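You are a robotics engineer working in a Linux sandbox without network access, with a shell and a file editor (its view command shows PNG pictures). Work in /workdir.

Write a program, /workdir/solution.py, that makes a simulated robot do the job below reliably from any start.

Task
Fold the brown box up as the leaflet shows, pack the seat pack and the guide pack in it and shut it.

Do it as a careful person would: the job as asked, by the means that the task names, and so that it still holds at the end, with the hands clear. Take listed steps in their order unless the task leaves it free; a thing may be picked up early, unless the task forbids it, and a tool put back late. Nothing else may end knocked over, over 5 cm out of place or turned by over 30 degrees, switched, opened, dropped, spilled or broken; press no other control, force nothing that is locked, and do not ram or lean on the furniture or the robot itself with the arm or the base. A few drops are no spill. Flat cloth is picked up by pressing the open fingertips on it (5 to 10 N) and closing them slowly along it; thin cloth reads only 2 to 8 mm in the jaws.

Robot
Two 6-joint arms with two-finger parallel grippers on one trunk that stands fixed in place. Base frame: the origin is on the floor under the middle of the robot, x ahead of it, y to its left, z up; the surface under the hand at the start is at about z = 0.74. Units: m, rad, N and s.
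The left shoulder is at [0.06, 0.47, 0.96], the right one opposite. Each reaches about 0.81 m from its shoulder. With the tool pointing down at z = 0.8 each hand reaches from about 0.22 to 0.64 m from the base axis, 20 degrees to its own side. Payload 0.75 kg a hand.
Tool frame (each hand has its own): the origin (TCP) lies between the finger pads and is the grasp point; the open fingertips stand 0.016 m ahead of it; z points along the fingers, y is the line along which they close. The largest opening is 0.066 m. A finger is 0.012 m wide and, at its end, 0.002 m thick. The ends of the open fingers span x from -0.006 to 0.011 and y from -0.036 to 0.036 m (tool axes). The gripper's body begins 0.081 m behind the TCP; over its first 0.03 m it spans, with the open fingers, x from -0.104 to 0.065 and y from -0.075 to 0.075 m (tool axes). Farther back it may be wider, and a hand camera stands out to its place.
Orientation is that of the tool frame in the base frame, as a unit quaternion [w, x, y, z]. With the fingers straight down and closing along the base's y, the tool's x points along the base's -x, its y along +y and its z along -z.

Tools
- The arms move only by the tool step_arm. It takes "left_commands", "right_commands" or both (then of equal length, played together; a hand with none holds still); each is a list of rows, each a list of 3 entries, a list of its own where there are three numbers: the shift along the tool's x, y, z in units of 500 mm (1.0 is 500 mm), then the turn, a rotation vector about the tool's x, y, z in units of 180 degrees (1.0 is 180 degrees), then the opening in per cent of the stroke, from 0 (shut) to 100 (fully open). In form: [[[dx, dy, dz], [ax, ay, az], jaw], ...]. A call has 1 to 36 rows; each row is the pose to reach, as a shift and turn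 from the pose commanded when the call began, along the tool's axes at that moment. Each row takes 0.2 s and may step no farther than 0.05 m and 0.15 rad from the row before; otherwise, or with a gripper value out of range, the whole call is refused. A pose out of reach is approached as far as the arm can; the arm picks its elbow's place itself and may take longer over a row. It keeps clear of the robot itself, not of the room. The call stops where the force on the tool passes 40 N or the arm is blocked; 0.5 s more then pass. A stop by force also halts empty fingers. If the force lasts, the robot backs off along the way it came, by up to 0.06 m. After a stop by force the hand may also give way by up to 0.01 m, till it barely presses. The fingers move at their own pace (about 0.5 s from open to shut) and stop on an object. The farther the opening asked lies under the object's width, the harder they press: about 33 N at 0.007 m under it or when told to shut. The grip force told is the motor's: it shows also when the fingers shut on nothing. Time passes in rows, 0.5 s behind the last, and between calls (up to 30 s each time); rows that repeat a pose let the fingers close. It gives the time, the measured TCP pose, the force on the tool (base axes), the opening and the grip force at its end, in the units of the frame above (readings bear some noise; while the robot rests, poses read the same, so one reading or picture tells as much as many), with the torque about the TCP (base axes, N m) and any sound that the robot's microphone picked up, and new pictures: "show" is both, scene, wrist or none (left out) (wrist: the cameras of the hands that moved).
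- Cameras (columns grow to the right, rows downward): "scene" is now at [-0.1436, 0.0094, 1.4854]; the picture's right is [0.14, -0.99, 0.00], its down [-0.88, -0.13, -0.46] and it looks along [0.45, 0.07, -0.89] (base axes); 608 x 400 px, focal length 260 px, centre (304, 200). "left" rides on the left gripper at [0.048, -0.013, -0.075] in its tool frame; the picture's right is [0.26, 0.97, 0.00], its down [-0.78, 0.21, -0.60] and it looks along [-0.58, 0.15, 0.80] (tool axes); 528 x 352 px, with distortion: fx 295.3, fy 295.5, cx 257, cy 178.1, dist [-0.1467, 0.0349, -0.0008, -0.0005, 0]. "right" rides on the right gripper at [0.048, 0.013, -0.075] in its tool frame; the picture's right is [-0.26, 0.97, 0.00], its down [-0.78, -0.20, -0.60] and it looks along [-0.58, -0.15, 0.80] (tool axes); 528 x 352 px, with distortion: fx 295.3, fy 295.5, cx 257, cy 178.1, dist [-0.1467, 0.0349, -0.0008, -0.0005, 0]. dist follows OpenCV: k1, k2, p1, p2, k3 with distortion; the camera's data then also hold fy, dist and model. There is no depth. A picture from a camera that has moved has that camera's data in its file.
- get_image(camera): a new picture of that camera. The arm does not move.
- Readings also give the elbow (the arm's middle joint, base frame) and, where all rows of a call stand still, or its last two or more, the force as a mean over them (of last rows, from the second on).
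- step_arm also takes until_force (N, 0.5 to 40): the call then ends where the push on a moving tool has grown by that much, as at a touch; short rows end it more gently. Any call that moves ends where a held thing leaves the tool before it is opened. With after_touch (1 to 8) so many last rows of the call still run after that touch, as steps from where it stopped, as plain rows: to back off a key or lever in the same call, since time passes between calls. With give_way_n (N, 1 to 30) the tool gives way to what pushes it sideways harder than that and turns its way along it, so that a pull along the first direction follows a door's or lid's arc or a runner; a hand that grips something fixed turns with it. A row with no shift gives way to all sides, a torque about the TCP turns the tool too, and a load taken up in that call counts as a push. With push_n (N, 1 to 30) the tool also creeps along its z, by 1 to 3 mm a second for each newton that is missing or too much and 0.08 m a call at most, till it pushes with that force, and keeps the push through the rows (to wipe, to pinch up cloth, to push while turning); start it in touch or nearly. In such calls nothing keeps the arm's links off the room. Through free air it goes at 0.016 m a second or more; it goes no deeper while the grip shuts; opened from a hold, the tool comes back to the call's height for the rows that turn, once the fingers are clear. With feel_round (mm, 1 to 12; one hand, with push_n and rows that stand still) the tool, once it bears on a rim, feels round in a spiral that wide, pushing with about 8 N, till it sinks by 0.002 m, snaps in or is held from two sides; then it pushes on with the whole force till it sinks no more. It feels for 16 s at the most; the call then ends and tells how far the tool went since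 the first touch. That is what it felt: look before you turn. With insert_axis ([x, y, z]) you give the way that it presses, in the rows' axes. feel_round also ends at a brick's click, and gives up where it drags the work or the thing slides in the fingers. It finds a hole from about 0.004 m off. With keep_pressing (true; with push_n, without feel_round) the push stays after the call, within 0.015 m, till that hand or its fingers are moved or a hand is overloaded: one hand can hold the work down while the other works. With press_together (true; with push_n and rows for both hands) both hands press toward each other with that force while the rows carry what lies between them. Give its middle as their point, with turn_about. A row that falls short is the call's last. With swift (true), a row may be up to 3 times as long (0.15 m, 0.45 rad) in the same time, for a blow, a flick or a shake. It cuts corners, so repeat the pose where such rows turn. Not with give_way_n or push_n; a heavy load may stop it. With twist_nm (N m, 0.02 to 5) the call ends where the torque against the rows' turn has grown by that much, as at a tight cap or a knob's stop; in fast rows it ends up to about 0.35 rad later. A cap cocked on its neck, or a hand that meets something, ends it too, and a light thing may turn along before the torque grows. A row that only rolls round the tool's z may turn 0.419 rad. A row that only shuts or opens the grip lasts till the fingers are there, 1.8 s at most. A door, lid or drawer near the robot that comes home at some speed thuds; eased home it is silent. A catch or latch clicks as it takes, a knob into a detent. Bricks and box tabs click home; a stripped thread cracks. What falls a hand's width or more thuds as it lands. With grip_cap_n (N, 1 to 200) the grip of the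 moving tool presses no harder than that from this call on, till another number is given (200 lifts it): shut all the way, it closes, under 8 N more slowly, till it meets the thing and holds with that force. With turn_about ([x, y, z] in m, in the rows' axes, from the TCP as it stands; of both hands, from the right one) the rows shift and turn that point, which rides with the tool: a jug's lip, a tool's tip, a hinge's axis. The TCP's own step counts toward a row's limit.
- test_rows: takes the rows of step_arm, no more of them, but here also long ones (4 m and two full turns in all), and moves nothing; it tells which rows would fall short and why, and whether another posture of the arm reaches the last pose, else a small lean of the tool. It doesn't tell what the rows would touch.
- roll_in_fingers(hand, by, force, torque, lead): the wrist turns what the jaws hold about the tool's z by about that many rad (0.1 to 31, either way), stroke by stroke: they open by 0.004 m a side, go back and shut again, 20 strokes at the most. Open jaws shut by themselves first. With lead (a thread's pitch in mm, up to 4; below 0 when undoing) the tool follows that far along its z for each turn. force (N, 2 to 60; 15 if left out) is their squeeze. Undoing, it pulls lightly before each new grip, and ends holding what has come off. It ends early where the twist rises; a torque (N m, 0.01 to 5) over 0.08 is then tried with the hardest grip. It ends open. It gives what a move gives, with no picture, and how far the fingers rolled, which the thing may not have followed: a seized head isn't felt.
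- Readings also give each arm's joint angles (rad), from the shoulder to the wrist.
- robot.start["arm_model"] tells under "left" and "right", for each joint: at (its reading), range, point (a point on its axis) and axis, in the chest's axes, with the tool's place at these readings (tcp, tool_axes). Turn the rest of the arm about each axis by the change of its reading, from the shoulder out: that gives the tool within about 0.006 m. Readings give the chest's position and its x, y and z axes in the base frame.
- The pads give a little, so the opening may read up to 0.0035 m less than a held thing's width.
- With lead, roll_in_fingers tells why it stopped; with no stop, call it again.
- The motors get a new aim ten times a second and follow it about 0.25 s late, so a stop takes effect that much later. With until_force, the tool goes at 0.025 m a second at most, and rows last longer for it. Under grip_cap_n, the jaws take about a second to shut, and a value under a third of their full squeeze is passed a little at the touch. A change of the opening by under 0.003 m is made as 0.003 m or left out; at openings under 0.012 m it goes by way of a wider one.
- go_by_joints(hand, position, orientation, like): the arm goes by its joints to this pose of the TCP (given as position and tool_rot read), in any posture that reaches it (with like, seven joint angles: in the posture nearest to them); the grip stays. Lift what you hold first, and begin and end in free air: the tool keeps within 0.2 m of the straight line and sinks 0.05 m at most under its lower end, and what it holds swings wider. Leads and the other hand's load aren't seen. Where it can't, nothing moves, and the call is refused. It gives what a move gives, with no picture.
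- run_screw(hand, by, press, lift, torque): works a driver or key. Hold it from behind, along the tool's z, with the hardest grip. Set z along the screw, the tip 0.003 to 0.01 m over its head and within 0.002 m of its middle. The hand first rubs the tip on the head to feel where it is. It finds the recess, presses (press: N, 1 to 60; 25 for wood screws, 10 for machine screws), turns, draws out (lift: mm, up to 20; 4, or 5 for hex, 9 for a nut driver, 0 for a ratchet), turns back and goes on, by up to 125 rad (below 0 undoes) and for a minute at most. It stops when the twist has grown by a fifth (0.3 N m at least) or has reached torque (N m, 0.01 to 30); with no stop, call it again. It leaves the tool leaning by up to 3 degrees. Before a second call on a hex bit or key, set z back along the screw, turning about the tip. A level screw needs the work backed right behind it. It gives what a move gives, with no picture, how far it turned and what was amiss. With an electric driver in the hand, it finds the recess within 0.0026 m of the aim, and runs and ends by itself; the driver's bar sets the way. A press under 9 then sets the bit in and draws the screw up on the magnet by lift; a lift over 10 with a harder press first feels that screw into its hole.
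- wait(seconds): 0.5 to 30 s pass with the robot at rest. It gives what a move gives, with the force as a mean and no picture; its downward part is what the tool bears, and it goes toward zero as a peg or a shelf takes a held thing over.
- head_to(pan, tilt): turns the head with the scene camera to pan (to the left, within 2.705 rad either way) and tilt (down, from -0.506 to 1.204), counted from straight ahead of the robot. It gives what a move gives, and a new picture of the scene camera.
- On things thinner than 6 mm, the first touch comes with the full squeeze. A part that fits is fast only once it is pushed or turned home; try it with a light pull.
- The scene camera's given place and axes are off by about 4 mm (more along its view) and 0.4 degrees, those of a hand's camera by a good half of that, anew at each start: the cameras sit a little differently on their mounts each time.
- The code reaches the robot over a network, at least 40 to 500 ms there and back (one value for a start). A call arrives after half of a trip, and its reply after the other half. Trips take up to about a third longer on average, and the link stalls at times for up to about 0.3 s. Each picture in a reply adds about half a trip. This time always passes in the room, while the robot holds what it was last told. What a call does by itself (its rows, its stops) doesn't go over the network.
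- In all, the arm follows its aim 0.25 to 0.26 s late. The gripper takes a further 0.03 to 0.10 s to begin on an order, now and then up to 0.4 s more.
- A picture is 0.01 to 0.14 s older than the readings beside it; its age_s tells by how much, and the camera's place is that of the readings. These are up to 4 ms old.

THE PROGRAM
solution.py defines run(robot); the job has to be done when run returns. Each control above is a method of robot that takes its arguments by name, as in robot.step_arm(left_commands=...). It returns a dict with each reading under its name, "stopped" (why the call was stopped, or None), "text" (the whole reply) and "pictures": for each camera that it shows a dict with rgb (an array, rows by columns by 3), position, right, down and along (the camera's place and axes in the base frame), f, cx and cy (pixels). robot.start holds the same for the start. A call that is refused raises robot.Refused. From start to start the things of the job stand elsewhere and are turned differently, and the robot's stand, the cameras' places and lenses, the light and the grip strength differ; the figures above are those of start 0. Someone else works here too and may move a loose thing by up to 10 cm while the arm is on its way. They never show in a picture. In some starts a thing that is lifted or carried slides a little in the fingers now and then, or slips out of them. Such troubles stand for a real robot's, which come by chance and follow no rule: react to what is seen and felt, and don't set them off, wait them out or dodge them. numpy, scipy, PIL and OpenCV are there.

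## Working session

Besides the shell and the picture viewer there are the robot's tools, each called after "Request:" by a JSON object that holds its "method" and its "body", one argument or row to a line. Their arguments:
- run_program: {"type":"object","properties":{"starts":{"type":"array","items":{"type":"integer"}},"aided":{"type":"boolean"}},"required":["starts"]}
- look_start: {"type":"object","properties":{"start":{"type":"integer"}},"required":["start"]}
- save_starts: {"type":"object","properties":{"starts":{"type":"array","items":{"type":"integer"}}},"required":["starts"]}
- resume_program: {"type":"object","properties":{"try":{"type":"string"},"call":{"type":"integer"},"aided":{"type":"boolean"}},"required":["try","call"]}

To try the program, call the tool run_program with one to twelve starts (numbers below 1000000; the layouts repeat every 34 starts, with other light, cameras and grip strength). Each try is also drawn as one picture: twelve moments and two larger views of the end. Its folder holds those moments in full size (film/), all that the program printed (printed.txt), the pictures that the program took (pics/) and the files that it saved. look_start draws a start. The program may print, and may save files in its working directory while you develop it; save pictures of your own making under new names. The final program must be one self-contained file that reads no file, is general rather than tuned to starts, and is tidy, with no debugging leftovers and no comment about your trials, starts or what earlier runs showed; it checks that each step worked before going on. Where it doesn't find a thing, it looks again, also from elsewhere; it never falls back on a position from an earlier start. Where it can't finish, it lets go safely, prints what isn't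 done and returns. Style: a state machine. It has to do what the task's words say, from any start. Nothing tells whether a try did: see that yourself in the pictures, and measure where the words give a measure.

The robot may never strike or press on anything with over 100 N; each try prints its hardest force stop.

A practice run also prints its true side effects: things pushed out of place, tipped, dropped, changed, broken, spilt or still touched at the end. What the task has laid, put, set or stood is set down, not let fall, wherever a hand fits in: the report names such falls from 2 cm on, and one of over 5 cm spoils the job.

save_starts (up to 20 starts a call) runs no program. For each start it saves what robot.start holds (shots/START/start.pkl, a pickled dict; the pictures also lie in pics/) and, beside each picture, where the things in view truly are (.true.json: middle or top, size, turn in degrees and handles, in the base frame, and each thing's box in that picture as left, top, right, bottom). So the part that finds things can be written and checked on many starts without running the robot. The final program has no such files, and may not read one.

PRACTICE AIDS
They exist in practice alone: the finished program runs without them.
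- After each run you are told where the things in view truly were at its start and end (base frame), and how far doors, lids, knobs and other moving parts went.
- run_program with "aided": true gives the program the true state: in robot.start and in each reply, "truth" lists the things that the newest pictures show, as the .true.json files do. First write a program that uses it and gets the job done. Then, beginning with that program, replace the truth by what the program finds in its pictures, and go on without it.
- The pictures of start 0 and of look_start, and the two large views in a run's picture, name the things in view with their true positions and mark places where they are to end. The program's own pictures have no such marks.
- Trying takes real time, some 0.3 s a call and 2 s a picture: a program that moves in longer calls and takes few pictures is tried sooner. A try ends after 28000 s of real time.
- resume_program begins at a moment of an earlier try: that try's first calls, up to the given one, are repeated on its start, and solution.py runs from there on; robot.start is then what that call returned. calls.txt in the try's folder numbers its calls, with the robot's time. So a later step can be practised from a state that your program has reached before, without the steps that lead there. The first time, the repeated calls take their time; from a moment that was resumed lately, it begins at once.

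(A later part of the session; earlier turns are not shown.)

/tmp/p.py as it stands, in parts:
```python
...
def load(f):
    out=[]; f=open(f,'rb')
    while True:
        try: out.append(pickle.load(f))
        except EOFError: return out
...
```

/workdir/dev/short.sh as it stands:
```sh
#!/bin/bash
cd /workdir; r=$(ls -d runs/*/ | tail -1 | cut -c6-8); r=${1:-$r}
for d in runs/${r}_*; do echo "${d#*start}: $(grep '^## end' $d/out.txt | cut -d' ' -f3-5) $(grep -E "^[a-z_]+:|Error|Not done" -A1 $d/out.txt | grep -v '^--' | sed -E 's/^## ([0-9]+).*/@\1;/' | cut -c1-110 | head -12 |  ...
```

Request:
{"method": "run_program", "body": {
  "starts": [116,136,137,138,139,140,141,142,143,144,145,146],
  "aided": true
}}

```text
start 116: the program ran to its end; ended at 1047 s after 404 calls; force stops 1, the hardest at 40 N; side effects: none; picture: runs/087_start116/film.png
truly, at the start (base frame, m): brown box middle [0.477, -0.164, 0.741], turned 174.0 degrees; seat pack middle [0.439, 0.145, 0.752], turned 33.0 degrees; brown box inside top [0.476, -0.165, 0.743], turned 174.0 degrees; guide pack middle [0.571, 0.128, 0.75], turned -121.0 degrees; brown box right back ear middle [0.365, -0.245, 0.741], turned to 0.0 degrees (shut 90.0, open 0.0); brown box right side middle [0.374, -0.153, 0.741], turned to 0.0 degrees (shut 90.0, open 0.0); brown box back wall middle [0.467, -0.256, 0.741], turned to -0.0 degrees (shut 90.0, open 0.0); brown box right lid wing middle [0.365, -0.337, 0.741], turned to 0.0 degrees (shut 90.0, open 0.0); brown box right front ear middle [0.384, -0.058, 0.741], turned to -0.0 degrees (shut 90.0, open 0.0); brown box lid middle [0.458, -0.344, 0.741], turned to 0.0 degrees (shut 90.0, open 0.0); brown box front wall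 middle [0.486, -0.071, 0.741], turned to -0.0 degrees (shut 90.0, open 0.0); brown box wall top middle [0.489, -0.046, 0.741], turned to -0.0 degrees (shut 90.0, open 0.0); brown box left back ear middle [0.569, -0.266, 0.741], turned to 0.0 degrees (shut 90.0, open 0.0); brown box left side middle [0.579, -0.174, 0.741], turned to 0.0 degrees (shut 90.0, open 0.0); brown box inner wall middle [0.492, -0.022, 0.741], turned to 0.0 degrees (shut 90.0, open 0.0); brown box lid flap middle [0.449, -0.427, 0.741], turned to 0.0 degrees (shut 90.0, open 0.0)
truly, at the end (base frame, m): brown box inside top [0.374, 0.022, 0.743], turned -180.0 degrees; brown box wall top middle [0.374, 0.093, 0.784], turned to 90.9 degrees (shut 90.0, open 0.0); brown box front wall middle [0.374, 0.096, 0.763], turned to 89.3 degrees (shut 90.0, open 0.0); brown box back wall middle [0.374, -0.047, 0.763], turned to 90.5 degrees (shut 90.0, open 0.0); brown box inner wall middle [0.374, 0.089, 0.763], turned to 88.1 degrees (shut 90.0, open 0.0); brown box lid middle [0.374, 0.019, 0.781], turned to 92.3 degrees (shut 90.0, open 0.0); brown box right lid wing middle [0.296, 0.021, 0.765], turned to 87.5 degrees (shut 90.0, open 0.0); brown box right side middle [0.292, 0.024, 0.763], turned to 89.4 degrees (shut 90.0, open 0.0); brown box left side middle [0.456, 0.024, 0.763], turned to 89.5 degrees (shut 90.0, open 0.0)
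truly, parts that move: brown box right back ear turns from 90 (shut) to 0 (open) degrees: 0 at the start, -9 to 146.3 on the way, 90 at the end; brown box right side turns from 90 (shut) to 0 (open) degrees: 0 at the start, 0 to 143.9 on the way, 89.4 at the end; brown box back wall turns from 90 (shut) to 0 (open) degrees: -0 at the start, -1.1 to 90.6 on the way, 90.5 at the end; brown box right lid wing turns from 90 (shut) to 0 (open) degrees: 0 at the start, -0.1 to 144.7 on the way, 87.5 at the end; brown box right front ear turns from 90 (shut) to 0 (open) degrees: -0 at the start, -22.4 to 146.9 on the way, 89.5 at the end; brown box lid turns from 90 (shut) to 0 (open) degrees: 0 at the start, -2.2 to 92.3 on the way, 92.3 at the end; brown box front wall turns from 90 (shut) to 0 (open) degrees: -0 at the start, -5.4 to 90.7 on the way, 89.3 at the end; brown box wall top turns from 90 (shut) to 0 (open) degrees: -0 at the start, -0.1 to 95.1 on the way, 90.9 at the end

start 136: the program ran to its end; ended at 1009 s after 407 calls; force stops 1, the hardest at 40 N; side effects: none; picture: runs/087_start136/film.png
truly, at the start (base frame, m): brown box middle [0.401, -0.208, 0.741], turned 135.0 degrees; seat pack middle [0.349, 0.057, 0.752], turned -95.0 degrees; brown box inside top [0.4, -0.209, 0.743], turned 135.0 degrees; guide pack middle [0.487, 0.136, 0.75], turned -49.0 degrees; brown box back wall middle [0.335, -0.274, 0.741], turned to -0.0 degrees (shut 90.0, open 0.0); brown box right side middle [0.329, -0.135, 0.741], turned to 0.0 degrees (shut 90.0, open 0.0); brown box right back ear middle [0.263, -0.201, 0.741], turned to 0.0 degrees (shut 90.0, open 0.0); brown box front wall middle [0.467, -0.142, 0.741], turned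 to -0.0 degrees (shut 90.0, open 0.0); brown box left side middle [0.474, -0.281, 0.741], turned to 0.0 degrees (shut 90.0, open 0.0); brown box right front ear middle [0.396, -0.068, 0.741], turned to -0.0 degrees (shut 90.0, open 0.0); brown box left back ear middle [0.409, -0.346, 0.741], turned to 0.0 degrees (shut 90.0, open 0.0); brown box wall top middle [0.485, -0.124, 0.741], turned to -0.0 degrees (shut 90.0, open 0.0); brown box lid middle [0.273, -0.336, 0.741], turned to 0.0 degrees (shut 90.0, open 0.0); brown box right lid wing middle [0.205, -0.272, 0.741], turned to 0.0 degrees (shut 90.0, open 0.0); brown box inner wall middle [0.502, -0.107, 0.741], turned to 0.0 degrees (shut 90.0, open 0.0); brown box left front ear middle [0.542, -0.214, 0.741], turned to -0.0 degrees (shut 90.0, open 0.0)
truly, at the end (base frame, m): brown box inside top [0.367, 0.027, 0.743], turned -180.0 degrees; brown box wall top middle [0.367, 0.097, 0.784], turned to 91.1 degrees (shut 90.0, open 0.0); brown box front wall middle [0.367, 0.1, 0.763], turned to 89.3 degrees (shut 90.0, open 0.0); brown box back wall middle [0.367, -0.043, 0.763], turned to 89.8 degrees (shut 90.0, open 0.0); brown box inner wall middle [0.367, 0.093, 0.763], turned to 88.0 degrees (shut 90.0, open 0.0); brown box lid middle [0.367, 0.023, 0.781], turned to 93.0 degrees (shut 90.0, open 0.0); brown box right side middle [0.285, 0.028, 0.763], turned to 89.5 degrees (shut 90.0, open 0.0); brown box left side middle [0.448, 0.029, 0.763], turned to 89.4 degrees (shut 90.0, open 0.0); leaflet middle [0.712, -0.148, 0.873], turned -84.0 degrees
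truly, parts that move: brown box back wall turns from 90 (shut) to 0 (open) degrees: -0 at the start, -1 to 90.6 on the way, 89.8 at the end; brown box right side turns from 90 (shut) to 0 (open) degrees: 0 at the start, 0 to 144.2 on the way, 89.5 at the end; brown box right back ear turns from 90 (shut) to 0 (open) degrees: 0 at the start, -9.6 to 146.2 on the way, 89.5 at the end; brown box front wall turns from 90 (shut) to 0 (open) degrees: -0 at the start, -4.8 to 90.7 on the way, 89.3 at the end; brown box left side turns from 90 (shut) to 0 (open) degrees: 0 at the start, 0 to 140.5 on the way, 89.4 at the end; brown box right front ear turns from 90 (shut) to 0 (open) degrees: -0 at the start, -23 to 146.1 on the way, 89.5 at the end; brown box left back ear turns from 90 (shut) to 0 (open) degrees: 0 at the start, -12.8 to 146.4 on the way, 89.5 at the end; brown box wall top turns from 90 (shut) to 0 (open) degrees: -0 at the start, -0.1 to 95.1 on the way, 91.1 at the end

start 137: the program ran to its end; ended at 1181 s after 407 calls; force stops 4, the hardest at 40 N; side effects: none; picture: runs/087_start137/film.png
truly, at the start (base frame, m): brown box middle [0.374, -0.203, 0.741], turned 160.0 degrees; seat pack middle [0.329, 0.154, 0.752], turned 145.0 degrees; brown box inside top [0.374, -0.205, 0.743], turned 160.0 degrees; guide pack middle [0.454, 0.147, 0.75], turned 72.0 degrees; brown box right front ear middle [0.309, -0.079, 0.741], turned to -0.0 degrees (shut 90.0, open 0.0); brown box inner wall middle [0.422, -0.069, 0.741], turned to 0.0 degrees (shut 90.0, open 0.0); brown box wall top middle [0.414, -0.092, 0.741], turned to -0.0 degrees (shut 90.0, open 0.0); brown box front wall middle [0.406, -0.115, 0.741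], turned to -0.0 degrees (shut 90.0, open 0.0); brown box right side middle [0.277, -0.169, 0.741], turned to 0.0 degrees (shut 90.0, open 0.0); brown box right back ear middle [0.246, -0.256, 0.741], turned to 0.0 degrees (shut 90.0, open 0.0); brown box back wall middle [0.343, -0.291, 0.741], turned to -0.0 degrees (shut 90.0, open 0.0); brown box left front ear middle [0.503, -0.148, 0.741], turned to -0.0 degrees (shut 90.0, open 0.0); brown box left side middle [0.471, -0.238, 0.741], turned to 0.0 degrees (shut 90.0, open 0.0); brown box right lid wing middle [0.225, -0.346, 0.741], turned to 0.0 degrees (shut 90.0, open 0.0); brown box left back ear middle [0.44, -0.325, 0.741], turned to 0.0 degrees (shut 90.0, open 0.0); brown box lid middle [0.314, -0.374, 0.741], turned to 0.0 degrees (shut 90.0, open 0.0)
truly, at the end (base frame, m): brown box inside top [0.375, 0.026, 0.743], turned -179.0 degrees; brown box wall top middle [0.373, 0.097, 0.785], turned to 86.9 degrees (shut 90.0, open 0.0); brown box front wall middle [0.373, 0.1, 0.763], turned to 89.3 degrees (shut 90.0, open 0.0); brown box back wall middle [0.376, -0.044, 0.763], turned to 89.0 degrees (shut 90.0, open 0.0); brown box inner wall middle [0.373, 0.093, 0.764], turned to 92.1 degrees (shut 90.0, open 0.0); brown box lid middle [0.375, 0.022, 0.782], turned to 93.3 degrees (shut 90.0, open 0.0); brown box right side middle [0.293, 0.026, 0.763], turned to 89.6 degrees (shut 90.0, open 0.0); brown box left side middle [0.456, 0.03, 0.763], turned to 89.6 degrees (shut 90.0, open 0.0); leaflet middle [0.69, -0.135, 0.873], turned -105.0 degrees
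truly, parts that move: brown box right front ear turns from 90 (shut) to 0 (open) degrees: -0 at the start, -19.8 to 145.9 on the way, 89.5 at the end; brown box inner wall turns from 90 (shut) to 0 (open) degrees: 0 at the start, 0 to 121.4 on the way, 92.1 at the end; brown box wall top turns from 90 (shut) to 0 (open) degrees: -0 at the start, -0.1 to 91.2 on the way, 86.9 at the end; brown box front wall turns from 90 (shut) to 0 (open) degrees: -0 at the start, -4.9 to 90.6 on the way, 89.3 at the end; brown box right side turns from 90 (shut) to 0 (open) degrees: 0 at the start, 0 to 143 on the way, 89.6 at the end; brown box right back ear turns from 90 (shut) to 0 (open) degrees: 0 at the start, -7.7 to 146.4 on the way, 89.5 at the end; brown box back wall turns from 90 (shut) to 0 (open) degrees: -0 at the start, -0.9 to 90.6 on the way, 89 at the end; brown box left front ear turns from 90 (shut) to 0 (open) degrees: -0 at the start, -24.9 to 143.4 on the way, 89.5 at the end

start 138: the program ran to its end; ended at 1233 s after 421 calls; force stops 1, the hardest at 40 N; side effects: none; picture: runs/087_start138/film.png
truly, at the start (base frame, m): brown box middle [0.449, -0.182, 0.741], turned -137.0 degrees; seat pack middle [0.362, 0.152, 0.752], turned 99.0 degrees; brown box inside top [0.451, -0.184, 0.743], turned -137.0 degrees; guide pack middle [0.477, 0.201, 0.75], turned -59.0 degrees; brown box right side middle [0.374, -0.253, 0.741], turned to 0.0 degrees (shut 90.0, open 0.0); brown box right front ear middle [0.309, -0.183, 0.741], turned to -0.0 degrees (shut 90.0, open 0.0); brown box front wall middle [0.386, -0.114, 0.741], turned to -0.0 degrees (shut 90.0, open 0.0); brown box wall top middle [0.369, -0.096, 0.741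], turned to -0.0 degrees (shut 90.0, open 0.0); brown box right back ear middle [0.438, -0.32, 0.741], turned to 0.0 degrees (shut 90.0, open 0.0); brown box inner wall middle [0.352, -0.078, 0.741], turned to 0.0 degrees (shut 90.0, open 0.0); brown box back wall middle [0.513, -0.25, 0.741], turned to -0.0 degrees (shut 90.0, open 0.0); brown box left front ear middle [0.46, -0.042, 0.741], turned to -0.0 degrees (shut 90.0, open 0.0); brown box left side middle [0.525, -0.112, 0.741], turned to 0.0 degrees (shut 90.0, open 0.0); brown box right lid wing middle [0.507, -0.38, 0.741], turned to 0.0 degrees (shut 90.0, open 0.0); brown box left back ear middle [0.588, -0.18, 0.741], turned to 0.0 degrees (shut 90.0, open 0.0); brown box lid middle [0.573, -0.315, 0.741], turned to 0.0 degrees (shut 90.0, open 0.0)
truly, at the end (base frame, m): brown box inside top [0.375, 0.025, 0.743], turned 180.0 degrees; brown box wall top middle [0.375, 0.095, 0.784], turned to 90.8 degrees (shut 90.0, open 0.0); brown box front wall middle [0.375, 0.099, 0.763], turned to 89.3 degrees (shut 90.0, open 0.0); brown box back wall middle [0.375, -0.045, 0.763], turned to 89.4 degrees (shut 90.0, open 0.0); brown box inner wall middle [0.375, 0.092, 0.763], turned to 88.3 degrees (shut 90.0, open 0.0); brown box lid middle [0.375, 0.021, 0.782], turned to 93.1 degrees (shut 90.0, open 0.0); brown box right side middle [0.293, 0.027, 0.763], turned to 89.5 degrees (shut 90.0, open 0.0); brown box left side middle [0.457, 0.027, 0.763], turned to 89.5 degrees (shut 90.0, open 0.0); leaflet middle [0.745, -0.137, 0.873], turned -74.0 degrees
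truly, parts that move: brown box right side turns from 90 (shut) to 0 (open) degrees: 0 at the start, 0 to 140.6 on the way, 89.5 at the end; brown box right front ear turns from 90 (shut) to 0 (open) degrees: -0 at the start, -13 to 146.1 on the way, 89.5 at the end; brown box front wall turns from 90 (shut) to 0 (open) degrees: -0 at the start, -3.4 to 90.6 on the way, 89.3 at the end; brown box wall top turns from 90 (shut) to 0 (open) degrees: -0 at the start, -0.1 to 94.8 on the way, 90.8 at the end; brown box right back ear turns from 90 (shut) to 0 (open) degrees: 0 at the start, -13 to 146.3 on the way, 89.5 at the end; brown box inner wall turns from 90 (shut) to 0 (open) degrees: 0 at the start, 0 to 121.3 on the way, 88.3 at the end; brown box back wall turns from 90 (shut) to 0 (open) degrees: -0 at the start, -1 to 90.6 on the way, 89.4 at the end; brown box left front ear turns from 90 (shut) to 0 (open) degrees: -0 at the start, -22.1 to 146.3 on the way, 89.5 at the end

start 139: the program ran to its end; ended at 1029 s after 393 calls; force stops 2, the hardest at 40 N; side effects: none; picture: runs/087_start139/film.png
truly, at the start (base frame, m): brown box middle [0.443, -0.014, 0.741], turned 176.0 degrees; seat pack middle [0.349, 0.261, 0.752], turned 51.0 degrees; brown box inside top [0.443, -0.016, 0.743], turned 176.0 degrees; guide pack middle [0.518, 0.207, 0.75], turned 54.0 degrees; brown box right back ear middle [0.334, -0.1, 0.741], turned to 0.0 degrees (shut 90.0, open 0.0); brown box right side middle [0.34, -0.007, 0.741], turned to 0.0 degrees (shut 90.0, open 0.0); brown box back wall middle [0.437, -0.108, 0.741], turned to -0.0 degrees (shut 90.0, open 0.0); brown box right front ear middle [0.347, 0.088, 0.741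], turned to -0.0 degrees (shut 90.0, open 0.0); brown box inner wall middle [0.453, 0.128, 0.741], turned to 0.0 degrees (shut 90.0, open 0.0); brown box right lid wing middle [0.337, -0.192, 0.741], turned to 0.0 degrees (shut 90.0, open 0.0); brown box wall top middle [0.451, 0.103, 0.741], turned to -0.0 degrees (shut 90.0, open 0.0); brown box front wall middle [0.449, 0.079, 0.741], turned to -0.0 degrees (shut 90.0, open 0.0); brown box lid middle [0.43, -0.195, 0.741], turned to 0.0 degrees (shut 90.0, open 0.0); brown box left back ear middle [0.539, -0.114, 0.741], turned to 0.0 degrees (shut 90.0, open 0.0); brown box left side middle [0.546, -0.022, 0.741], turned to 0.0 degrees (shut 90.0, open 0.0); brown box left lid wing middle [0.523, -0.204, 0.741], turned to 0.0 degrees (shut 90.0, open 0.0)
truly, at the end (base frame, m): brown box inside top [0.369, 0.026, 0.743], turned 180.0 degrees; brown box wall top middle [0.37, 0.096, 0.784], turned to 91.2 degrees (shut 90.0, open 0.0); brown box back wall middle [0.369, -0.045, 0.763], turned to 87.8 degrees (shut 90.0, open 0.0); brown box front wall middle [0.37, 0.099, 0.763], turned to 89.3 degrees (shut 90.0, open 0.0); brown box inner wall middle [0.37, 0.092, 0.763], turned to 87.8 degrees (shut 90.0, open 0.0); brown box lid flap middle [0.37, 0.088, 0.766], turned to 86.9 degrees (shut 90.0, open 0.0); brown box lid middle [0.369, 0.021, 0.784], turned to 92.8 degrees (shut 90.0, open 0.0); brown box right lid wing middle [0.292, 0.024, 0.768], turned to 87.4 degrees (shut 90.0, open 0.0); brown box right side middle [0.288, 0.028, 0.763], turned to 89.5 degrees (shut 90.0, open 0.0); brown box left side middle [0.451, 0.027, 0.763], turned to 89.5 degrees (shut 90.0, open 0.0); leaflet middle [0.736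, -0.153, 0.873], turned -100.0 degrees
truly, parts that move: brown box right back ear turns from 90 (shut) to 0 (open) degrees: 0 at the start, -25.4 to 146.4 on the way, 89.4 at the end; brown box right side turns from 90 (shut) to 0 (open) degrees: 0 at the start, 0 to 145 on the way, 89.5 at the end; brown box back wall turns from 90 (shut) to 0 (open) degrees: -0 at the start, -1.3 to 90.6 on the way, 87.8 at the end; brown box right front ear turns from 90 (shut) to 0 (open) degrees: -0 at the start, -25.4 to 146.2 on the way, 89.5 at the end; brown box inner wall turns from 90 (shut) to 0 (open) degrees: 0 at the start, 0 to 122 on the way, 87.8 at the end; brown box right lid wing turns from 90 (shut) to 0 (open) degrees: 0 at the start, 0 to 145.4 on the way, 87.4 at the end; brown box wall top turns from 90 (shut) to 0 (open) degrees: -0 at the start, -0.1 to 95 on the way, 91.2 at the end; brown box front wall turns from 90 (shut) to 0 (open) degrees: -0 at the start, -2.4 to 90.7 on the way, 89.3 at the end

start 140: the program ran to its end; ended at 1082 s after 376 calls; force stops 1, the hardest at 40 N; side effects: none; picture: runs/087_start140/film.png
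truly, at the start (base frame, m): brown box middle [0.433, -0.099, 0.741], turned 179.0 degrees; seat pack middle [0.3, 0.23, 0.752], turned 161.0 degrees; brown box inside top [0.433, -0.101, 0.743], turned 179.0 degrees; guide pack middle [0.477, 0.254, 0.75], turned 167.0 degrees; brown box right side middle [0.33, -0.098, 0.741], turned to 0.0 degrees (shut 90.0, open 0.0); brown box right front ear middle [0.331, -0.003, 0.741], turned to -0.0 degrees (shut 90.0, open 0.0); brown box inner wall middle [0.435, 0.043, 0.741], turned to 0.0 degrees (shut 90.0, open 0.0); brown box right back ear middle [0.328, -0.19, 0.741], turned to 0.0 degrees (shut 90.0, open 0.0); brown box wall top middle [0.435, 0.019, 0.741], turned to -0.0 degrees (shut 90.0, open 0.0); brown box front wall middle [0.434, -0.006, 0.741], turned to -0.0 degrees (shut 90.0, open 0.0); brown box back wall middle [0.431, -0.193, 0.741], turned to -0.0 degrees (shut 90.0, open 0.0); brown box right lid wing middle [0.337, -0.282, 0.741], turned to 0.0 degrees (shut 90.0, open 0.0); brown box left front ear middle [0.537, -0.006, 0.741], turned to -0.0 degrees (shut 90.0, open 0.0); brown box lid middle [0.43, -0.281, 0.741], turned to 0.0 degrees (shut 90.0, open 0.0); brown box left side middle [0.536, -0.101, 0.741], turned to 0.0 degrees (shut 90.0, open 0.0); brown box left back ear middle [0.534, -0.194, 0.741], turned to 0.0 degrees (shut 90.0, open 0.0)
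truly, at the end (base frame, m): brown box inside top [0.372, 0.025, 0.743], turned -180.0 degrees; brown box wall top middle [0.372, 0.095, 0.784], turned to 91.1 degrees (shut 90.0, open 0.0); brown box back wall middle [0.372, -0.045, 0.763], turned to 90.2 degrees (shut 90.0, open 0.0); brown box front wall middle [0.372, 0.099, 0.763], turned to 89.3 degrees (shut 90.0, open 0.0); brown box inner wall middle [0.372, 0.091, 0.763], turned to 87.9 degrees (shut 90.0, open 0.0); brown box lid middle [0.372, 0.022, 0.781], turned to 92.5 degrees (shut 90.0, open 0.0); brown box right lid wing middle [0.294, 0.024, 0.765], turned to 87.5 degrees (shut 90.0, open 0.0); brown box right side middle [0.29, 0.027, 0.763], turned to 89.5 degrees (shut 90.0, open 0.0); brown box left side middle [0.454, 0.027, 0.763], turned to 89.5 degrees (shut 90.0, open 0.0)
truly, parts that move: brown box right side turns from 90 (shut) to 0 (open) degrees: 0 at the start, 0 to 140.3 on the way, 89.5 at the end; brown box right front ear turns from 90 (shut) to 0 (open) degrees: -0 at the start, -12.5 to 145.6 on the way, 89.5 at the end; brown box inner wall turns from 90 (shut) to 0 (open) degrees: 0 at the start, 0 to 123.3 on the way, 87.9 at the end; brown box right back ear turns from 90 (shut) to 0 (open) degrees: 0 at the start, -12.5 to 146.6 on the way, 87 at the end; brown box wall top turns from 90 (shut) to 0 (open) degrees: -0 at the start, -0.1 to 94.7 on the way, 91.1 at the end; brown box front wall turns from 90 (shut) to 0 (open) degrees: -0 at the start, -5.8 to 90.7 on the way, 89.3 at the end; brown box back wall turns from 90 (shut) to 0 (open) degrees: -0 at the start, -1 to 90.6 on the way, 90.2 at the end; brown box right lid wing turns from 90 (shut) to 0 (open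) degrees: 0 at the start, 0 to 144.7 on the way, 87.5 at the end

start 141: the program ran to its end; ended at 1236 s after 451 calls; force stops 2, the hardest at 40 N; side effects: none; picture: runs/087_start141/film.png
truly, at the start (base frame, m): brown box middle [0.421, -0.208, 0.741], turned -165.0 degrees; seat pack middle [0.367, 0.179, 0.752], turned -103.0 degrees; brown box inside top [0.421, -0.21, 0.743], turned -165.0 degrees; guide pack middle [0.537, 0.199, 0.75], turned -17.0 degrees; brown box right side middle [0.321, -0.234, 0.741], turned to 0.0 degrees (shut 90.0, open 0.0); brown box front wall middle [0.397, -0.118, 0.741], turned to -0.0 degrees (shut 90.0, open 0.0); brown box right front ear middle [0.297, -0.142, 0.741], turned to -0.0 degrees (shut 90.0, open 0.0); brown box wall top middle [0.391, -0.094, 0.741], turned to -0.0 degrees (shut 90.0, open 0.0); brown box inner wall middle [0.385, -0.07, 0.741], turned to 0.0 degrees (shut 90.0, open 0.0); brown box back wall middle [0.444, -0.298, 0.741], turned to -0.0 degrees (shut 90.0, open 0.0); brown box right back ear middle [0.345, -0.324, 0.741], turned to 0.0 degrees (shut 90.0, open 0.0); brown box left side middle [0.521, -0.182, 0.741], turned to 0.0 degrees (shut 90.0, open 0.0); brown box left front ear middle [0.496, -0.09, 0.741], turned to -0.0 degrees (shut 90.0, open 0.0); brown box left back ear middle [0.544, -0.272, 0.741], turned to 0.0 degrees (shut 90.0, open 0.0); brown box lid middle [0.467, -0.383, 0.741], turned to 0.0 degrees (shut 90.0, open 0.0); brown box right lid wing middle [0.377, -0.41, 0.741], turned to 0.0 degrees (shut 90.0, open 0.0)
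truly, at the end (base frame, m): brown box inside top [0.371, 0.025, 0.743], turned 179.0 degrees; brown box wall top middle [0.372, 0.095, 0.784], turned to 91.0 degrees (shut 90.0, open 0.0); brown box back wall middle [0.37, -0.045, 0.763], turned to 89.8 degrees (shut 90.0, open 0.0); brown box front wall middle [0.372, 0.098, 0.763], turned to 89.3 degrees (shut 90.0, open 0.0); brown box inner wall middle [0.371, 0.091, 0.763], turned to 88.1 degrees (shut 90.0, open 0.0); brown box lid middle [0.371, 0.021, 0.781], turned to 92.8 degrees (shut 90.0, open 0.0); brown box right side middle [0.289, 0.027, 0.763], turned to 89.5 degrees (shut 90.0, open 0.0); brown box left side middle [0.453, 0.026, 0.763], turned to 89.5 degrees (shut 90.0, open 0.0); leaflet middle [0.747, -0.167, 0.873], turned -90.0 degrees
truly, parts that move: brown box right side turns from 90 (shut) to 0 (open) degrees: 0 at the start, 0 to 140.7 on the way, 89.5 at the end; brown box front wall turns from 90 (shut) to 0 (open) degrees: -0 at the start, -1.1 to 90.6 on the way, 89.3 at the end; brown box right front ear turns from 90 (shut) to 0 (open) degrees: -0 at the start, -13.2 to 146.6 on the way, 89.5 at the end; brown box wall top turns from 90 (shut) to 0 (open) degrees: -0 at the start, -0.1 to 94.5 on the way, 91 at the end; brown box inner wall turns from 90 (shut) to 0 (open) degrees: 0 at the start, 0 to 121.7 on the way, 88.1 at the end; brown box back wall turns from 90 (shut) to 0 (open) degrees: -0 at the start, -1 to 90.7 on the way, 89.8 at the end; brown box right back ear turns from 90 (shut) to 0 (open) degrees: 0 at the start, -1.9 to 147 on the way, 89.5 at the end; brown box left side turns from 90 (shut) to 0 (open) degrees: 0 at the start, -0.2 to 143.9 on the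 way, 89.5 at the end

start 142: the program ran to its end; ended at 1091 s after 423 calls; force stops 3, the hardest at 40 N; side effects: none; picture: runs/087_start142/film.png
truly, at the start (base frame, m): brown box middle [0.425, -0.033, 0.741], turned -150.0 degrees; seat pack middle [0.401, 0.2, 0.752], turned -104.0 degrees; brown box inside top [0.426, -0.034, 0.743], turned -150.0 degrees; guide pack middle [0.525, 0.198, 0.75], turned -83.0 degrees; brown box right side middle [0.336, -0.085, 0.741], turned to 0.0 degrees (shut 90.0, open 0.0); brown box right back ear middle [0.383, -0.165, 0.741], turned to 0.0 degrees (shut 90.0, open 0.0); brown box right front ear middle [0.288, -0.003, 0.741], turned to -0.0 degrees (shut 90.0, open 0.0); brown box front wall middle [0.378, 0.048, 0.741], turned to -0.0 degrees (shut 90.0, open 0.0); brown box back wall middle [0.473, -0.113, 0.741], turned to -0.0 degrees (shut 90.0, open 0.0); brown box wall top middle [0.366, 0.069, 0.741], turned to -0.0 degrees (shut 90.0, open 0.0); brown box inner wall middle [0.353, 0.09, 0.741], turned to 0.0 degrees (shut 90.0, open 0.0); brown box right lid wing middle [0.438, -0.239, 0.741], turned to 0.0 degrees (shut 90.0, open 0.0); brown box left side middle [0.514, 0.019, 0.741], turned to 0.0 degrees (shut 90.0, open 0.0); brown box lid middle [0.517, -0.189, 0.741], turned to 0.0 degrees (shut 90.0, open 0.0); brown box left back ear middle [0.561, -0.061, 0.741], turned to 0.0 degrees (shut 90.0, open 0.0); brown box left front ear middle [0.466, 0.102, 0.741], turned to -0.0 degrees (shut 90.0, open 0.0)
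truly, at the end (base frame, m): brown box inside top [0.37, 0.026, 0.743], turned -180.0 degrees; brown box wall top middle [0.37, 0.097, 0.784], turned to 91.4 degrees (shut 90.0, open 0.0); brown box front wall middle [0.37, 0.1, 0.763], turned to 89.3 degrees (shut 90.0, open 0.0); brown box back wall middle [0.37, -0.044, 0.763], turned to 89.0 degrees (shut 90.0, open 0.0); brown box inner wall middle [0.37, 0.093, 0.763], turned to 87.7 degrees (shut 90.0, open 0.0); brown box lid middle [0.37, 0.022, 0.781], turned to 93.8 degrees (shut 90.0, open 0.0); brown box right lid wing middle [0.292, 0.024, 0.765], turned to 87.5 degrees (shut 90.0, open 0.0); brown box right side middle [0.288, 0.028, 0.763], turned to 89.5 degrees (shut 90.0, open 0.0); brown box left side middle [0.452, 0.028, 0.763], turned to 89.5 degrees (shut 90.0, open 0.0)
truly, parts that move: brown box right side turns from 90 (shut) to 0 (open) degrees: 0 at the start, 0 to 142.5 on the way, 89.5 at the end; brown box right back ear turns from 90 (shut) to 0 (open) degrees: 0 at the start, -18.5 to 145.7 on the way, 89.5 at the end; brown box right front ear turns from 90 (shut) to 0 (open) degrees: -0 at the start, -18.5 to 146 on the way, 89.5 at the end; brown box front wall turns from 90 (shut) to 0 (open) degrees: -0 at the start, -4 to 90.6 on the way, 89.3 at the end; brown box back wall turns from 90 (shut) to 0 (open) degrees: -0 at the start, -1 to 90.6 on the way, 89 at the end; brown box wall top turns from 90 (shut) to 0 (open) degrees: -0 at the start, -0 to 95.1 on the way, 91.4 at the end; brown box inner wall turns from 90 (shut) to 0 (open) degrees: 0 at the start, 0 to 121.3 on the way, 87.7 at the end; brown box right lid wing turns from 90 (shut) to 0 (open) degrees: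 0 at the start, 0 to 145 on the way, 87.5 at the end

start 143: the program ran to its end; ended at 1206 s after 401 calls; force stops 2, the hardest at 40 N; side effects: none; picture: runs/087_start143/film.png
truly, at the start (base frame, m): brown box middle [0.513, -0.123, 0.741], turned -169.0 degrees; seat pack middle [0.326, 0.078, 0.752], turned -121.0 degrees; brown box inside top [0.514, -0.124, 0.743], turned -169.0 degrees; guide pack middle [0.505, 0.135, 0.75], turned 63.0 degrees; brown box right side middle [0.412, -0.142, 0.741], turned to 0.0 degrees (shut 90.0, open 0.0); brown box right back ear middle [0.429, -0.233, 0.741], turned to 0.0 degrees (shut 90.0, open 0.0); brown box right front ear middle [0.394, -0.048, 0.741], turned to -0.0 degrees (shut 90.0, open 0.0); brown box right lid wing middle [0.456, -0.321, 0.741], turned to 0.0 degrees (shut 90.0, open 0.0); brown box back wall middle [0.531, -0.214, 0.741], turned to -0.0 degrees (shut 90.0, open 0.0); brown box front wall middle [0.496, -0.031, 0.741], turned to -0.0 degrees (shut 90.0, open 0.0); brown box lid middle [0.547, -0.301, 0.741], turned to 0.0 degrees (shut 90.0, open 0.0); brown box wall top middle [0.491, -0.007, 0.741], turned to -0.0 degrees (shut 90.0, open 0.0); brown box inner wall middle [0.487, 0.018, 0.741], turned to 0.0 degrees (shut 90.0, open 0.0); brown box left side middle [0.615, -0.104, 0.741], turned to 0.0 degrees (shut 90.0, open 0.0); brown box left back ear middle [0.632, -0.195, 0.741], turned to 0.0 degrees (shut 90.0, open 0.0); brown box lid flap middle [0.562, -0.383, 0.741], turned to 0.0 degrees (shut 90.0, open 0.0)
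truly, at the end (base frame, m): brown box inside top [0.373, 0.028, 0.743], turned 180.0 degrees; brown box wall top middle [0.373, 0.098, 0.784], turned to 90.8 degrees (shut 90.0, open 0.0); brown box front wall middle [0.373, 0.102, 0.763], turned to 89.3 degrees (shut 90.0, open 0.0); brown box back wall middle [0.372, -0.042, 0.763], turned to 89.8 degrees (shut 90.0, open 0.0); brown box inner wall middle [0.373, 0.094, 0.763], turned to 88.3 degrees (shut 90.0, open 0.0); brown box lid middle [0.373, 0.025, 0.782], turned to 92.7 degrees (shut 90.0, open 0.0); brown box right lid wing middle [0.295, 0.027, 0.765], turned to 87.5 degrees (shut 90.0, open 0.0); brown box right side middle [0.291, 0.03, 0.763], turned to 89.6 degrees (shut 90.0, open 0.0); brown box left side middle [0.455, 0.029, 0.763], turned to 89.6 degrees (shut 90.0, open 0.0)
truly, parts that move: brown box right side turns from 90 (shut) to 0 (open) degrees: 0 at the start, 0 to 144.8 on the way, 89.6 at the end; brown box right back ear turns from 90 (shut) to 0 (open) degrees: 0 at the start, -10.5 to 146.6 on the way, 89.5 at the end; brown box right front ear turns from 90 (shut) to 0 (open) degrees: -0 at the start, -24.8 to 145.8 on the way, 89.5 at the end; brown box right lid wing turns from 90 (shut) to 0 (open) degrees: 0 at the start, -0.1 to 144.7 on the way, 87.5 at the end; brown box back wall turns from 90 (shut) to 0 (open) degrees: -0 at the start, -1 to 90.7 on the way, 89.8 at the end; brown box front wall turns from 90 (shut) to 0 (open) degrees: -0 at the start, -3.5 to 90.6 on the way, 89.3 at the end; brown box lid turns from 90 (shut) to 0 (open) degrees: 0 at the start, -0.9 to 92.7 on the way, 92.7 at the end; brown box wall top turns from 90 (shut) to 0 (open)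 degrees: -0 at the start, -0.1 to 95 on the way, 90.8 at the end

start 144: the program ran to its end; ended at 1104 s after 427 calls; force stops 1, the hardest at 40 N; side effects: none; picture: runs/087_start144/film.png
truly, at the start (base frame, m): brown box middle [0.382, -0.108, 0.741], turned -166.0 degrees; seat pack middle [0.336, 0.194, 0.752], turned 141.0 degrees; brown box inside top [0.383, -0.109, 0.743], turned -166.0 degrees; guide pack middle [0.472, 0.167, 0.75], turned 153.0 degrees; brown box right side middle [0.282, -0.132, 0.741], turned to 0.0 degrees (shut 90.0, open 0.0); brown box inner wall middle [0.348, 0.031, 0.741], turned to 0.0 degrees (shut 90.0, open 0.0); brown box front wall middle [0.36, -0.017, 0.741], turned to -0.0 degrees (shut 90.0, open 0.0); brown box right front ear middle [0.259, -0.04, 0.741], turned to -0.0 degrees (shut 90.0, open 0.0); brown box wall top middle [0.354, 0.007, 0.741], turned to -0.0 degrees (shut 90.0, open 0.0); brown box back wall middle [0.404, -0.198, 0.741], turned to -0.0 degrees (shut 90.0, open 0.0); brown box right back ear middle [0.304, -0.222, 0.741], turned to 0.0 degrees (shut 90.0, open 0.0); brown box left front ear middle [0.459, 0.009, 0.741], turned to -0.0 degrees (shut 90.0, open 0.0); brown box left side middle [0.482, -0.083, 0.741], turned to 0.0 degrees (shut 90.0, open 0.0); brown box left back ear middle [0.504, -0.173, 0.741], turned to 0.0 degrees (shut 90.0, open 0.0); brown box lid middle [0.425, -0.284, 0.741], turned to 0.0 degrees (shut 90.0, open 0.0); brown box right lid wing middle [0.336, -0.309, 0.741], turned to 0.0 degrees (shut 90.0, open 0.0)
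truly, at the end (base frame, m): brown box wall top middle [0.367, 0.092, 0.784], turned to 91.1 degrees (shut 90.0, open 0.0); brown box back wall middle [0.365, -0.05, 0.763], turned to 86.9 degrees (shut 90.0, open 0.0); brown box front wall middle [0.367, 0.095, 0.763], turned to 89.3 degrees (shut 90.0, open 0.0); brown box lid flap middle [0.367, 0.083, 0.77], turned to 87.2 degrees (shut 90.0, open 0.0); brown box inner wall middle [0.367, 0.088, 0.763], turned to 88.0 degrees (shut 90.0, open 0.0); brown box lid middle [0.366, 0.016, 0.786], turned to 92.0 degrees (shut 90.0, open 0.0); brown box right lid wing middle [0.288, 0.02, 0.77], turned to 87.4 degrees (shut 90.0, open 0.0); brown box right side middle [0.284, 0.024, 0.763], turned to 89.5 degrees (shut 90.0, open 0.0); brown box left side middle [0.448, 0.022, 0.763], turned to 89.5 degrees (shut 90.0, open 0.0); leaflet middle [0.726, -0.2, 0.873], turned -85.0 degrees
truly, parts that move: brown box right side turns from 90 (shut) to 0 (open) degrees: 0 at the start, 0 to 143.8 on the way, 89.5 at the end; brown box inner wall turns from 90 (shut) to 0 (open) degrees: 0 at the start, 0 to 122.9 on the way, 88 at the end; brown box front wall turns from 90 (shut) to 0 (open) degrees: -0 at the start, -1.3 to 90.8 on the way, 89.3 at the end; brown box right front ear turns from 90 (shut) to 0 (open) degrees: -0 at the start, -21.9 to 146 on the way, 89.5 at the end; brown box wall top turns from 90 (shut) to 0 (open) degrees: -0 at the start, -0.1 to 95.1 on the way, 91.1 at the end; brown box back wall turns from 90 (shut) to 0 (open) degrees: -0 at the start, -1.1 to 90.6 on the way, 86.9 at the end; brown box right back ear turns from 90 (shut) to 0 (open) degrees: 0 at the start, -21.9 to 147 on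 the way, 89.3 at the end; brown box left front ear turns from 90 (shut) to 0 (open) degrees: -0 at the start, -13.8 to 146.6 on the way, 89.6 at the end

start 145: the program ran to its end; ended at 1068 s after 440 calls; force stops 2, the hardest at 40 N; side effects: none; picture: runs/087_start145/film.png
truly, at the start (base frame, m): brown box middle [0.434, -0.109, 0.741], turned 152.0 degrees; seat pack middle [0.33, 0.197, 0.752], turned 105.0 degrees; brown box inside top [0.434, -0.11, 0.743], turned 152.0 degrees; guide pack middle [0.417, 0.146, 0.75], turned 106.0 degrees; brown box right back ear middle [0.3, -0.143, 0.741], turned to 0.0 degrees (shut 90.0, open 0.0); brown box right side middle [0.343, -0.061, 0.741], turned to 0.0 degrees (shut 90.0, open 0.0); brown box right front ear middle [0.387, 0.023, 0.741], turned to -0.0 degrees (shut 90.0, open 0.0); brown box right lid wing middle [0.267, -0.229, 0.741], turned to 0.0 degrees (shut 90.0, open 0.0); brown box back wall middle [0.391, -0.192, 0.741], turned to -0.0 degrees (shut 90.0, open 0.0); brown box inner wall middle [0.5, 0.018, 0.741], turned to 0.0 degrees (shut 90.0, open 0.0); brown box wall top middle [0.489, -0.004, 0.741], turned to -0.0 degrees (shut 90.0, open 0.0); brown box lid middle [0.351, -0.27, 0.741], turned to 0.0 degrees (shut 90.0, open 0.0); brown box front wall middle [0.478, -0.026, 0.741], turned to -0.0 degrees (shut 90.0, open 0.0); brown box left back ear middle [0.483, -0.238, 0.741], turned to 0.0 degrees (shut 90.0, open 0.0); brown box left side middle [0.526, -0.156, 0.741], turned to 0.0 degrees (shut 90.0, open 0.0); brown box lid flap middle [0.312, -0.344, 0.741], turned to 0.0 degrees (shut 90.0, open 0.0)
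truly, at the end (base frame, m): brown box inside top [0.373, 0.031, 0.743], turned -180.0 degrees; brown box wall top middle [0.373, 0.101, 0.784], turned to 90.9 degrees (shut 90.0, open 0.0); brown box back wall middle [0.374, -0.039, 0.763], turned to 90.5 degrees (shut 90.0, open 0.0); brown box front wall middle [0.373, 0.104, 0.763], turned to 89.3 degrees (shut 90.0, open 0.0); brown box inner wall middle [0.373, 0.097, 0.763], turned to 88.2 degrees (shut 90.0, open 0.0); brown box lid middle [0.373, 0.028, 0.781], turned to 92.3 degrees (shut 90.0, open 0.0); brown box right side middle [0.291, 0.032, 0.763], turned to 89.6 degrees (shut 90.0, open 0.0); brown box left side middle [0.455, 0.033, 0.763], turned to 89.6 degrees (shut 90.0, open 0.0); leaflet middle [0.711, -0.221, 0.873], turned -86.0 degrees
truly, parts that move: brown box right back ear turns from 90 (shut) to 0 (open) degrees: 0 at the start, -22.6 to 146.2 on the way, 89.9 at the end; brown box right side turns from 90 (shut) to 0 (open) degrees: 0 at the start, 0 to 144 on the way, 89.6 at the end; brown box right front ear turns from 90 (shut) to 0 (open) degrees: -0 at the start, -22.6 to 145.9 on the way, 89.5 at the end; brown box right lid wing turns from 90 (shut) to 0 (open) degrees: 0 at the start, -0.1 to 144 on the way, 87.5 at the end; brown box back wall turns from 90 (shut) to 0 (open) degrees: -0 at the start, -1 to 90.7 on the way, 90.5 at the end; brown box inner wall turns from 90 (shut) to 0 (open) degrees: 0 at the start, 0 to 122 on the way, 88.2 at the end; brown box wall top turns from 90 (shut) to 0 (open) degrees: -0 at the start, -0.1 to 94.8 on the way, 90.9 at the end; brown box lid turns from 90 (shut) to 0 (open) degrees: 0 at the start, -1 to 92.3 on the way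, 92.3 at the end

start 146: the program ran to its end; ended at 1069 s after 422 calls; force stops 2, the hardest at 40 N; side effects: none; picture: runs/087_start146/film.png
truly, at the start (base frame, m): brown box middle [0.471, -0.151, 0.741], turned -163.0 degrees; seat pack middle [0.432, 0.154, 0.752], turned 30.0 degrees; brown box inside top [0.472, -0.152, 0.743], turned -163.0 degrees; guide pack middle [0.589, 0.186, 0.75], turned -53.0 degrees; brown box right front ear middle [0.345, -0.09, 0.741], turned to -0.0 degrees (shut 90.0, open 0.0); brown box right side middle [0.373, -0.181, 0.741], turned to 0.0 degrees (shut 90.0, open 0.0); brown box front wall middle [0.444, -0.061, 0.741], turned to -0.0 degrees (shut 90.0, open 0.0); brown box right back ear middle [0.4, -0.269, 0.741], turned to 0.0 degrees (shut 90.0, open 0.0); brown box wall top middle [0.437, -0.038, 0.741], turned to -0.0 degrees (shut 90.0, open 0.0); brown box inner wall middle [0.429, -0.014, 0.741], turned to 0.0 degrees (shut 90.0, open 0.0); brown box back wall middle [0.499, -0.24, 0.741], turned to -0.0 degrees (shut 90.0, open 0.0); brown box right lid wing middle [0.437, -0.354, 0.741], turned to 0.0 degrees (shut 90.0, open 0.0); brown box left front ear middle [0.542, -0.029, 0.741], turned to -0.0 degrees (shut 90.0, open 0.0); brown box left side middle [0.57, -0.12, 0.741], turned to 0.0 degrees (shut 90.0, open 0.0); brown box lid middle [0.525, -0.324, 0.741], turned to 0.0 degrees (shut 90.0, open 0.0); brown box left back ear middle [0.597, -0.209, 0.741], turned to 0.0 degrees (shut 90.0, open 0.0)
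truly, at the end (base frame, m): brown box inside top [0.37, 0.026, 0.743], turned -179.0 degrees; brown box wall top middle [0.369, 0.096, 0.785], turned to 90.5 degrees (shut 90.0, open 0.0); brown box front wall middle [0.369, 0.1, 0.763], turned to 89.3 degrees (shut 90.0, open 0.0); brown box back wall middle [0.371, -0.044, 0.763], turned to 90.6 degrees (shut 90.0, open 0.0); brown box inner wall middle [0.369, 0.092, 0.763], turned to 88.6 degrees (shut 90.0, open 0.0); brown box lid middle [0.37, 0.023, 0.781], turned to 92.3 degrees (shut 90.0, open 0.0); brown box right lid wing middle [0.292, 0.024, 0.765], turned to 87.5 degrees (shut 90.0, open 0.0); brown box right side middle [0.288, 0.026, 0.763], turned to 89.4 degrees (shut 90.0, open 0.0); brown box left side middle [0.452, 0.029, 0.763], turned to 89.5 degrees (shut 90.0, open 0.0)
truly, parts that move: brown box right front ear turns from 90 (shut) to 0 (open) degrees: -0 at the start, -14.7 to 145.5 on the way, 89.5 at the end; brown box right side turns from 90 (shut) to 0 (open) degrees: 0 at the start, 0 to 141.4 on the way, 89.4 at the end; brown box front wall turns from 90 (shut) to 0 (open) degrees: -0 at the start, -5.9 to 90.7 on the way, 89.3 at the end; brown box right back ear turns from 90 (shut) to 0 (open) degrees: 0 at the start, -0.8 to 146.6 on the way, 90 at the end; brown box wall top turns from 90 (shut) to 0 (open) degrees: -0 at the start, -0.1 to 94.9 on the way, 90.5 at the end; brown box inner wall turns from 90 (shut) to 0 (open) degrees: 0 at the start, 0 to 121.4 on the way, 88.6 at the end; brown box back wall turns from 90 (shut) to 0 (open) degrees: -0 at the start, -1 to 90.6 on the way, 90.6 at the end; brown box right lid wing turns from 90 (shut) to 0 (open)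 degrees: 0 at the start, -0.2 to 144.2 on the way, 87.5 at the end
```

```bash
cd /workdir; dev/short.sh
```

```text
116: 404 t 1046 
136: 407 t 1009 
137: 407 t 1179 
138: 421 t 1231 
139: 393 t 1029 
140: 376 t 1080 
141: 451 t 1234 
142: 423 t 1090 clear_table: the left hand reads a width of 0.0 mm @66; 
143: 401 t 1204 
144: 427 t 1103 crease_front: the front wall lies flat @233; 
145: 440 t 1068 crease_front: the front wall lies flat @224; pack: stopped in row 6 (left hand): the held thing left the tool; the commanded pose is now the measured one @381; 
146: 422 t 1068 
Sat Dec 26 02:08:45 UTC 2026
```

```bash
cd /workdir; for d in runs/087_start144 runs/087_start139 runs/083_start128 runs/087_start143; do echo $d; sed -n '/^## [0-9]* shut/,$p' $d/out.txt | tail -n 8 | cut -c1-200; done; for d in runs/07[069]_* runs/083_* runs/087_*; do python3 - $d <<'EOF'
import sys,pickle
f=open(sys.argv[1]+'/log.pkl','rb'); T={}
while True:
    try: l=pickle.load(f)
    except Exception: break
    T.update({t['name'][10:]:t.get('now') for t in l[2].get('truth',[])})
print('%s:%.0f+%.0f'%(sys.argv[1][-3:],T['back wall'],T['lid']),end=' ')
EOF
done
```

```text
runs/087_start144
  m 416 shut.tuck l[-0.2 77.6 29.6] e[-0 -0 -0] F[1 -2 0] w65.8 box[366 22 -1] flap 91 
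  m 417 shut r[0.8 45.2 44.0] e[1 2 2] F[1 3 -7] w65.5 back 89 lid 94 flap 86 
  m 418 shut l[-0.0 131.3 63.7] e[-0 -1 -2] F[-2 3 2] w65.8 be- 92 
  m 421 shut r[-0.7 45.9 111.2] e[-2 -1 -5] F[-0 -0 0] w65.5 back 87 lid 92 be- 89 
  m 423 survey.watch l[-33.8 320.0 199.3] e[-0 0 1] F[2 -1 -10] w65.8  
  m 424 survey.watch r[-32.5 -320.2 198.9] e[-0 -0 1] F[1 0 -9] w65.5  
 v 427 shut.survey brown slr ok 0.96 moved[1 -1 -0] err[7.9 0.5 0.4] top 88/91 inner 92/88 flap 67/87 fe+ 85/90 fe- 86/90 be- 82/89 |  
## end 427 t 1103 real 1558   [-0.0 -0.1 -0.3 -1.5 -0.2 -0.5] [0.4 -0.2 0.3 -1.0 -2.7 0.1]
runs/087_start139
  m 382 shut.tuck l[0.7 79.2 30.7] e[1 1 1] F[1 -3 -3] w65.9 flap 91 
  m 383 shut r[0.1 45.8 44.1] e[0 2 2] F[1 2 -9] w65.9 back 89 lid 94 flap 86 
  m 384 shut l[0.0 134.9 63.7] e[0 2 -2] F[-0 -1 -0] w65.9  
  m 387 shut r[-0.6 47.2 112.6] e[-1 -0 -4] F[-1 -2 2] w65.9  
  m 389 survey.watch l[-34.1 320.5 199.3] e[1 1 1] F[1 -1 -9] w65.9  
  m 390 survey.watch r[-30.9 -319.2 199.3] e[-2 1 1] F[3 1 -11] w65.9  
 v 393 shut.survey brown slr ok 0.98 moved[-0 -0 0] err[2.3 -1.7 0.1] top 88/91 inner 92/88 lid 89/93 flap 69/87 side- 85/90 fe+ 85/90 fe- 86/90 be- 84/89 wing- 92/87 |  
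## end 393 t 1029 real 1484   [-1.2 -0.3 0.1 3.2 0.2 -3.4] [0.1 -0.1 0.1 -1.5 -0.3 3.8]
runs/083_start128
  m 388 shut.tuck l[1.4 76.9 32.3] e[1 -1 2] F[2 -3 -3] w65.8 flap 91 
  m 389 shut r[0.5 45.0 43.3] e[0 1 2] F[1 3 -9] w66.0 back 91 lid 92 flap 88 be- 94 
  m 390 shut l[2.0 131.7 66.0] e[2 -1 0] F[-1 2 3] w65.8  
  m 393 shut r[1.6 46.4 113.2] e[0 -0 -2] F[-1 -1 -0] w66.0 back 87 flap 86 be- 89 
  m 395 survey.watch l[-28.7 318.7 201.7] e[3 -1 4] F[2 -1 -15] w65.8  
  m 396 survey.watch r[-30.3 -321.2 198.4] e[-1 -1 1] F[2 2 -11] w66.0  
 v 399 shut.survey brown slr ok 0.92 moved[2 2 -1] err[5.8 2.1 0.1] top 88/91 inner 92/88 side- 83/90 fe+ 85/90 fe- 86/90 be- 83/89 |  
## end 399 t 1148 real 1626   [0.5 -0.2 -0.0 -1.2 -1.8 1.6] [-0.7 -0.1 0.0 2.0 -2.1 0.4]
runs/087_start143
  m 390 shut.tuck l[1.3 78.3 30.0] e[1 0 0] F[-0 -2 -3] w65.6 flap 93 
  m 391 shut r[0.6 45.5 45.5] e[1 2 4] F[4 8 -15] w65.9 back 91 lid 92 flap 88 be+ 93 be- 93 
  m 392 shut l[1.0 133.3 65.7] e[1 0 -0] F[-2 3 5] w65.6  
  m 395 shut r[1.0 45.1 114.0] e[-1 -2 -3] F[-0 0 -3] w65.9 box[373 30 -0] be+ 90 be- 90 
  m 397 survey.watch l[-33.7 321.1 200.0] e[-1 1 2] F[1 -0 -7] w65.6  
  m 398 survey.watch r[-30.0 -320.6 199.2] e[-0 -0 1] F[3 2 -11] w65.9  
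 v 401 shut.survey brown slr ok 0.88 moved[1 1 -0] err[0.3 -1.4 0.1] top 87/91 inner 92/88 lid 87/93 flap 68/87 side- 85/90 fe+ 85/90 fe- 85/90 be- 85/90 |  
## end 401 t 1204 real 1589   [-0.4 -0.5 0.2 1.9 -0.4 0.6] [-1.0 -0.0 0.2 1.3 0.2 -1.5]
t14:90+92 t34:89+94 t44:90+92 t46:89+93 t50:90+93 t51:90+92 t52:90+92 t53:90+92 t54:89+93 t55:90+93 t56:88+93 t57:90+92 102:90+92 103:87+92 104:90+93 105:90+93 106:90+93 107:89+93 108:89+92 109:90+92 110:89+93 111:89+94 112:88+95 113:89+93 114:89+94 115:90+92 116:-0+0 117:90+92 118:90+92 119:89+93 120:89+94 121:90+93 122:90+92 123:89+94 124:90+92 125:90+92 116:0+-0 123:90+93 126:90+93 127:90+93 128:87+93 129:89+93 130:90+93 131:90+92 132:90+93 133:90+92 134:89+94 135:90+93 116:90+92 136:90+93 137:89+93 138:89+93 139:88+93 140:90+92 141:90+93 142:89+94 143:90+93 144:87+92 145:90+92 146:91+92 
```

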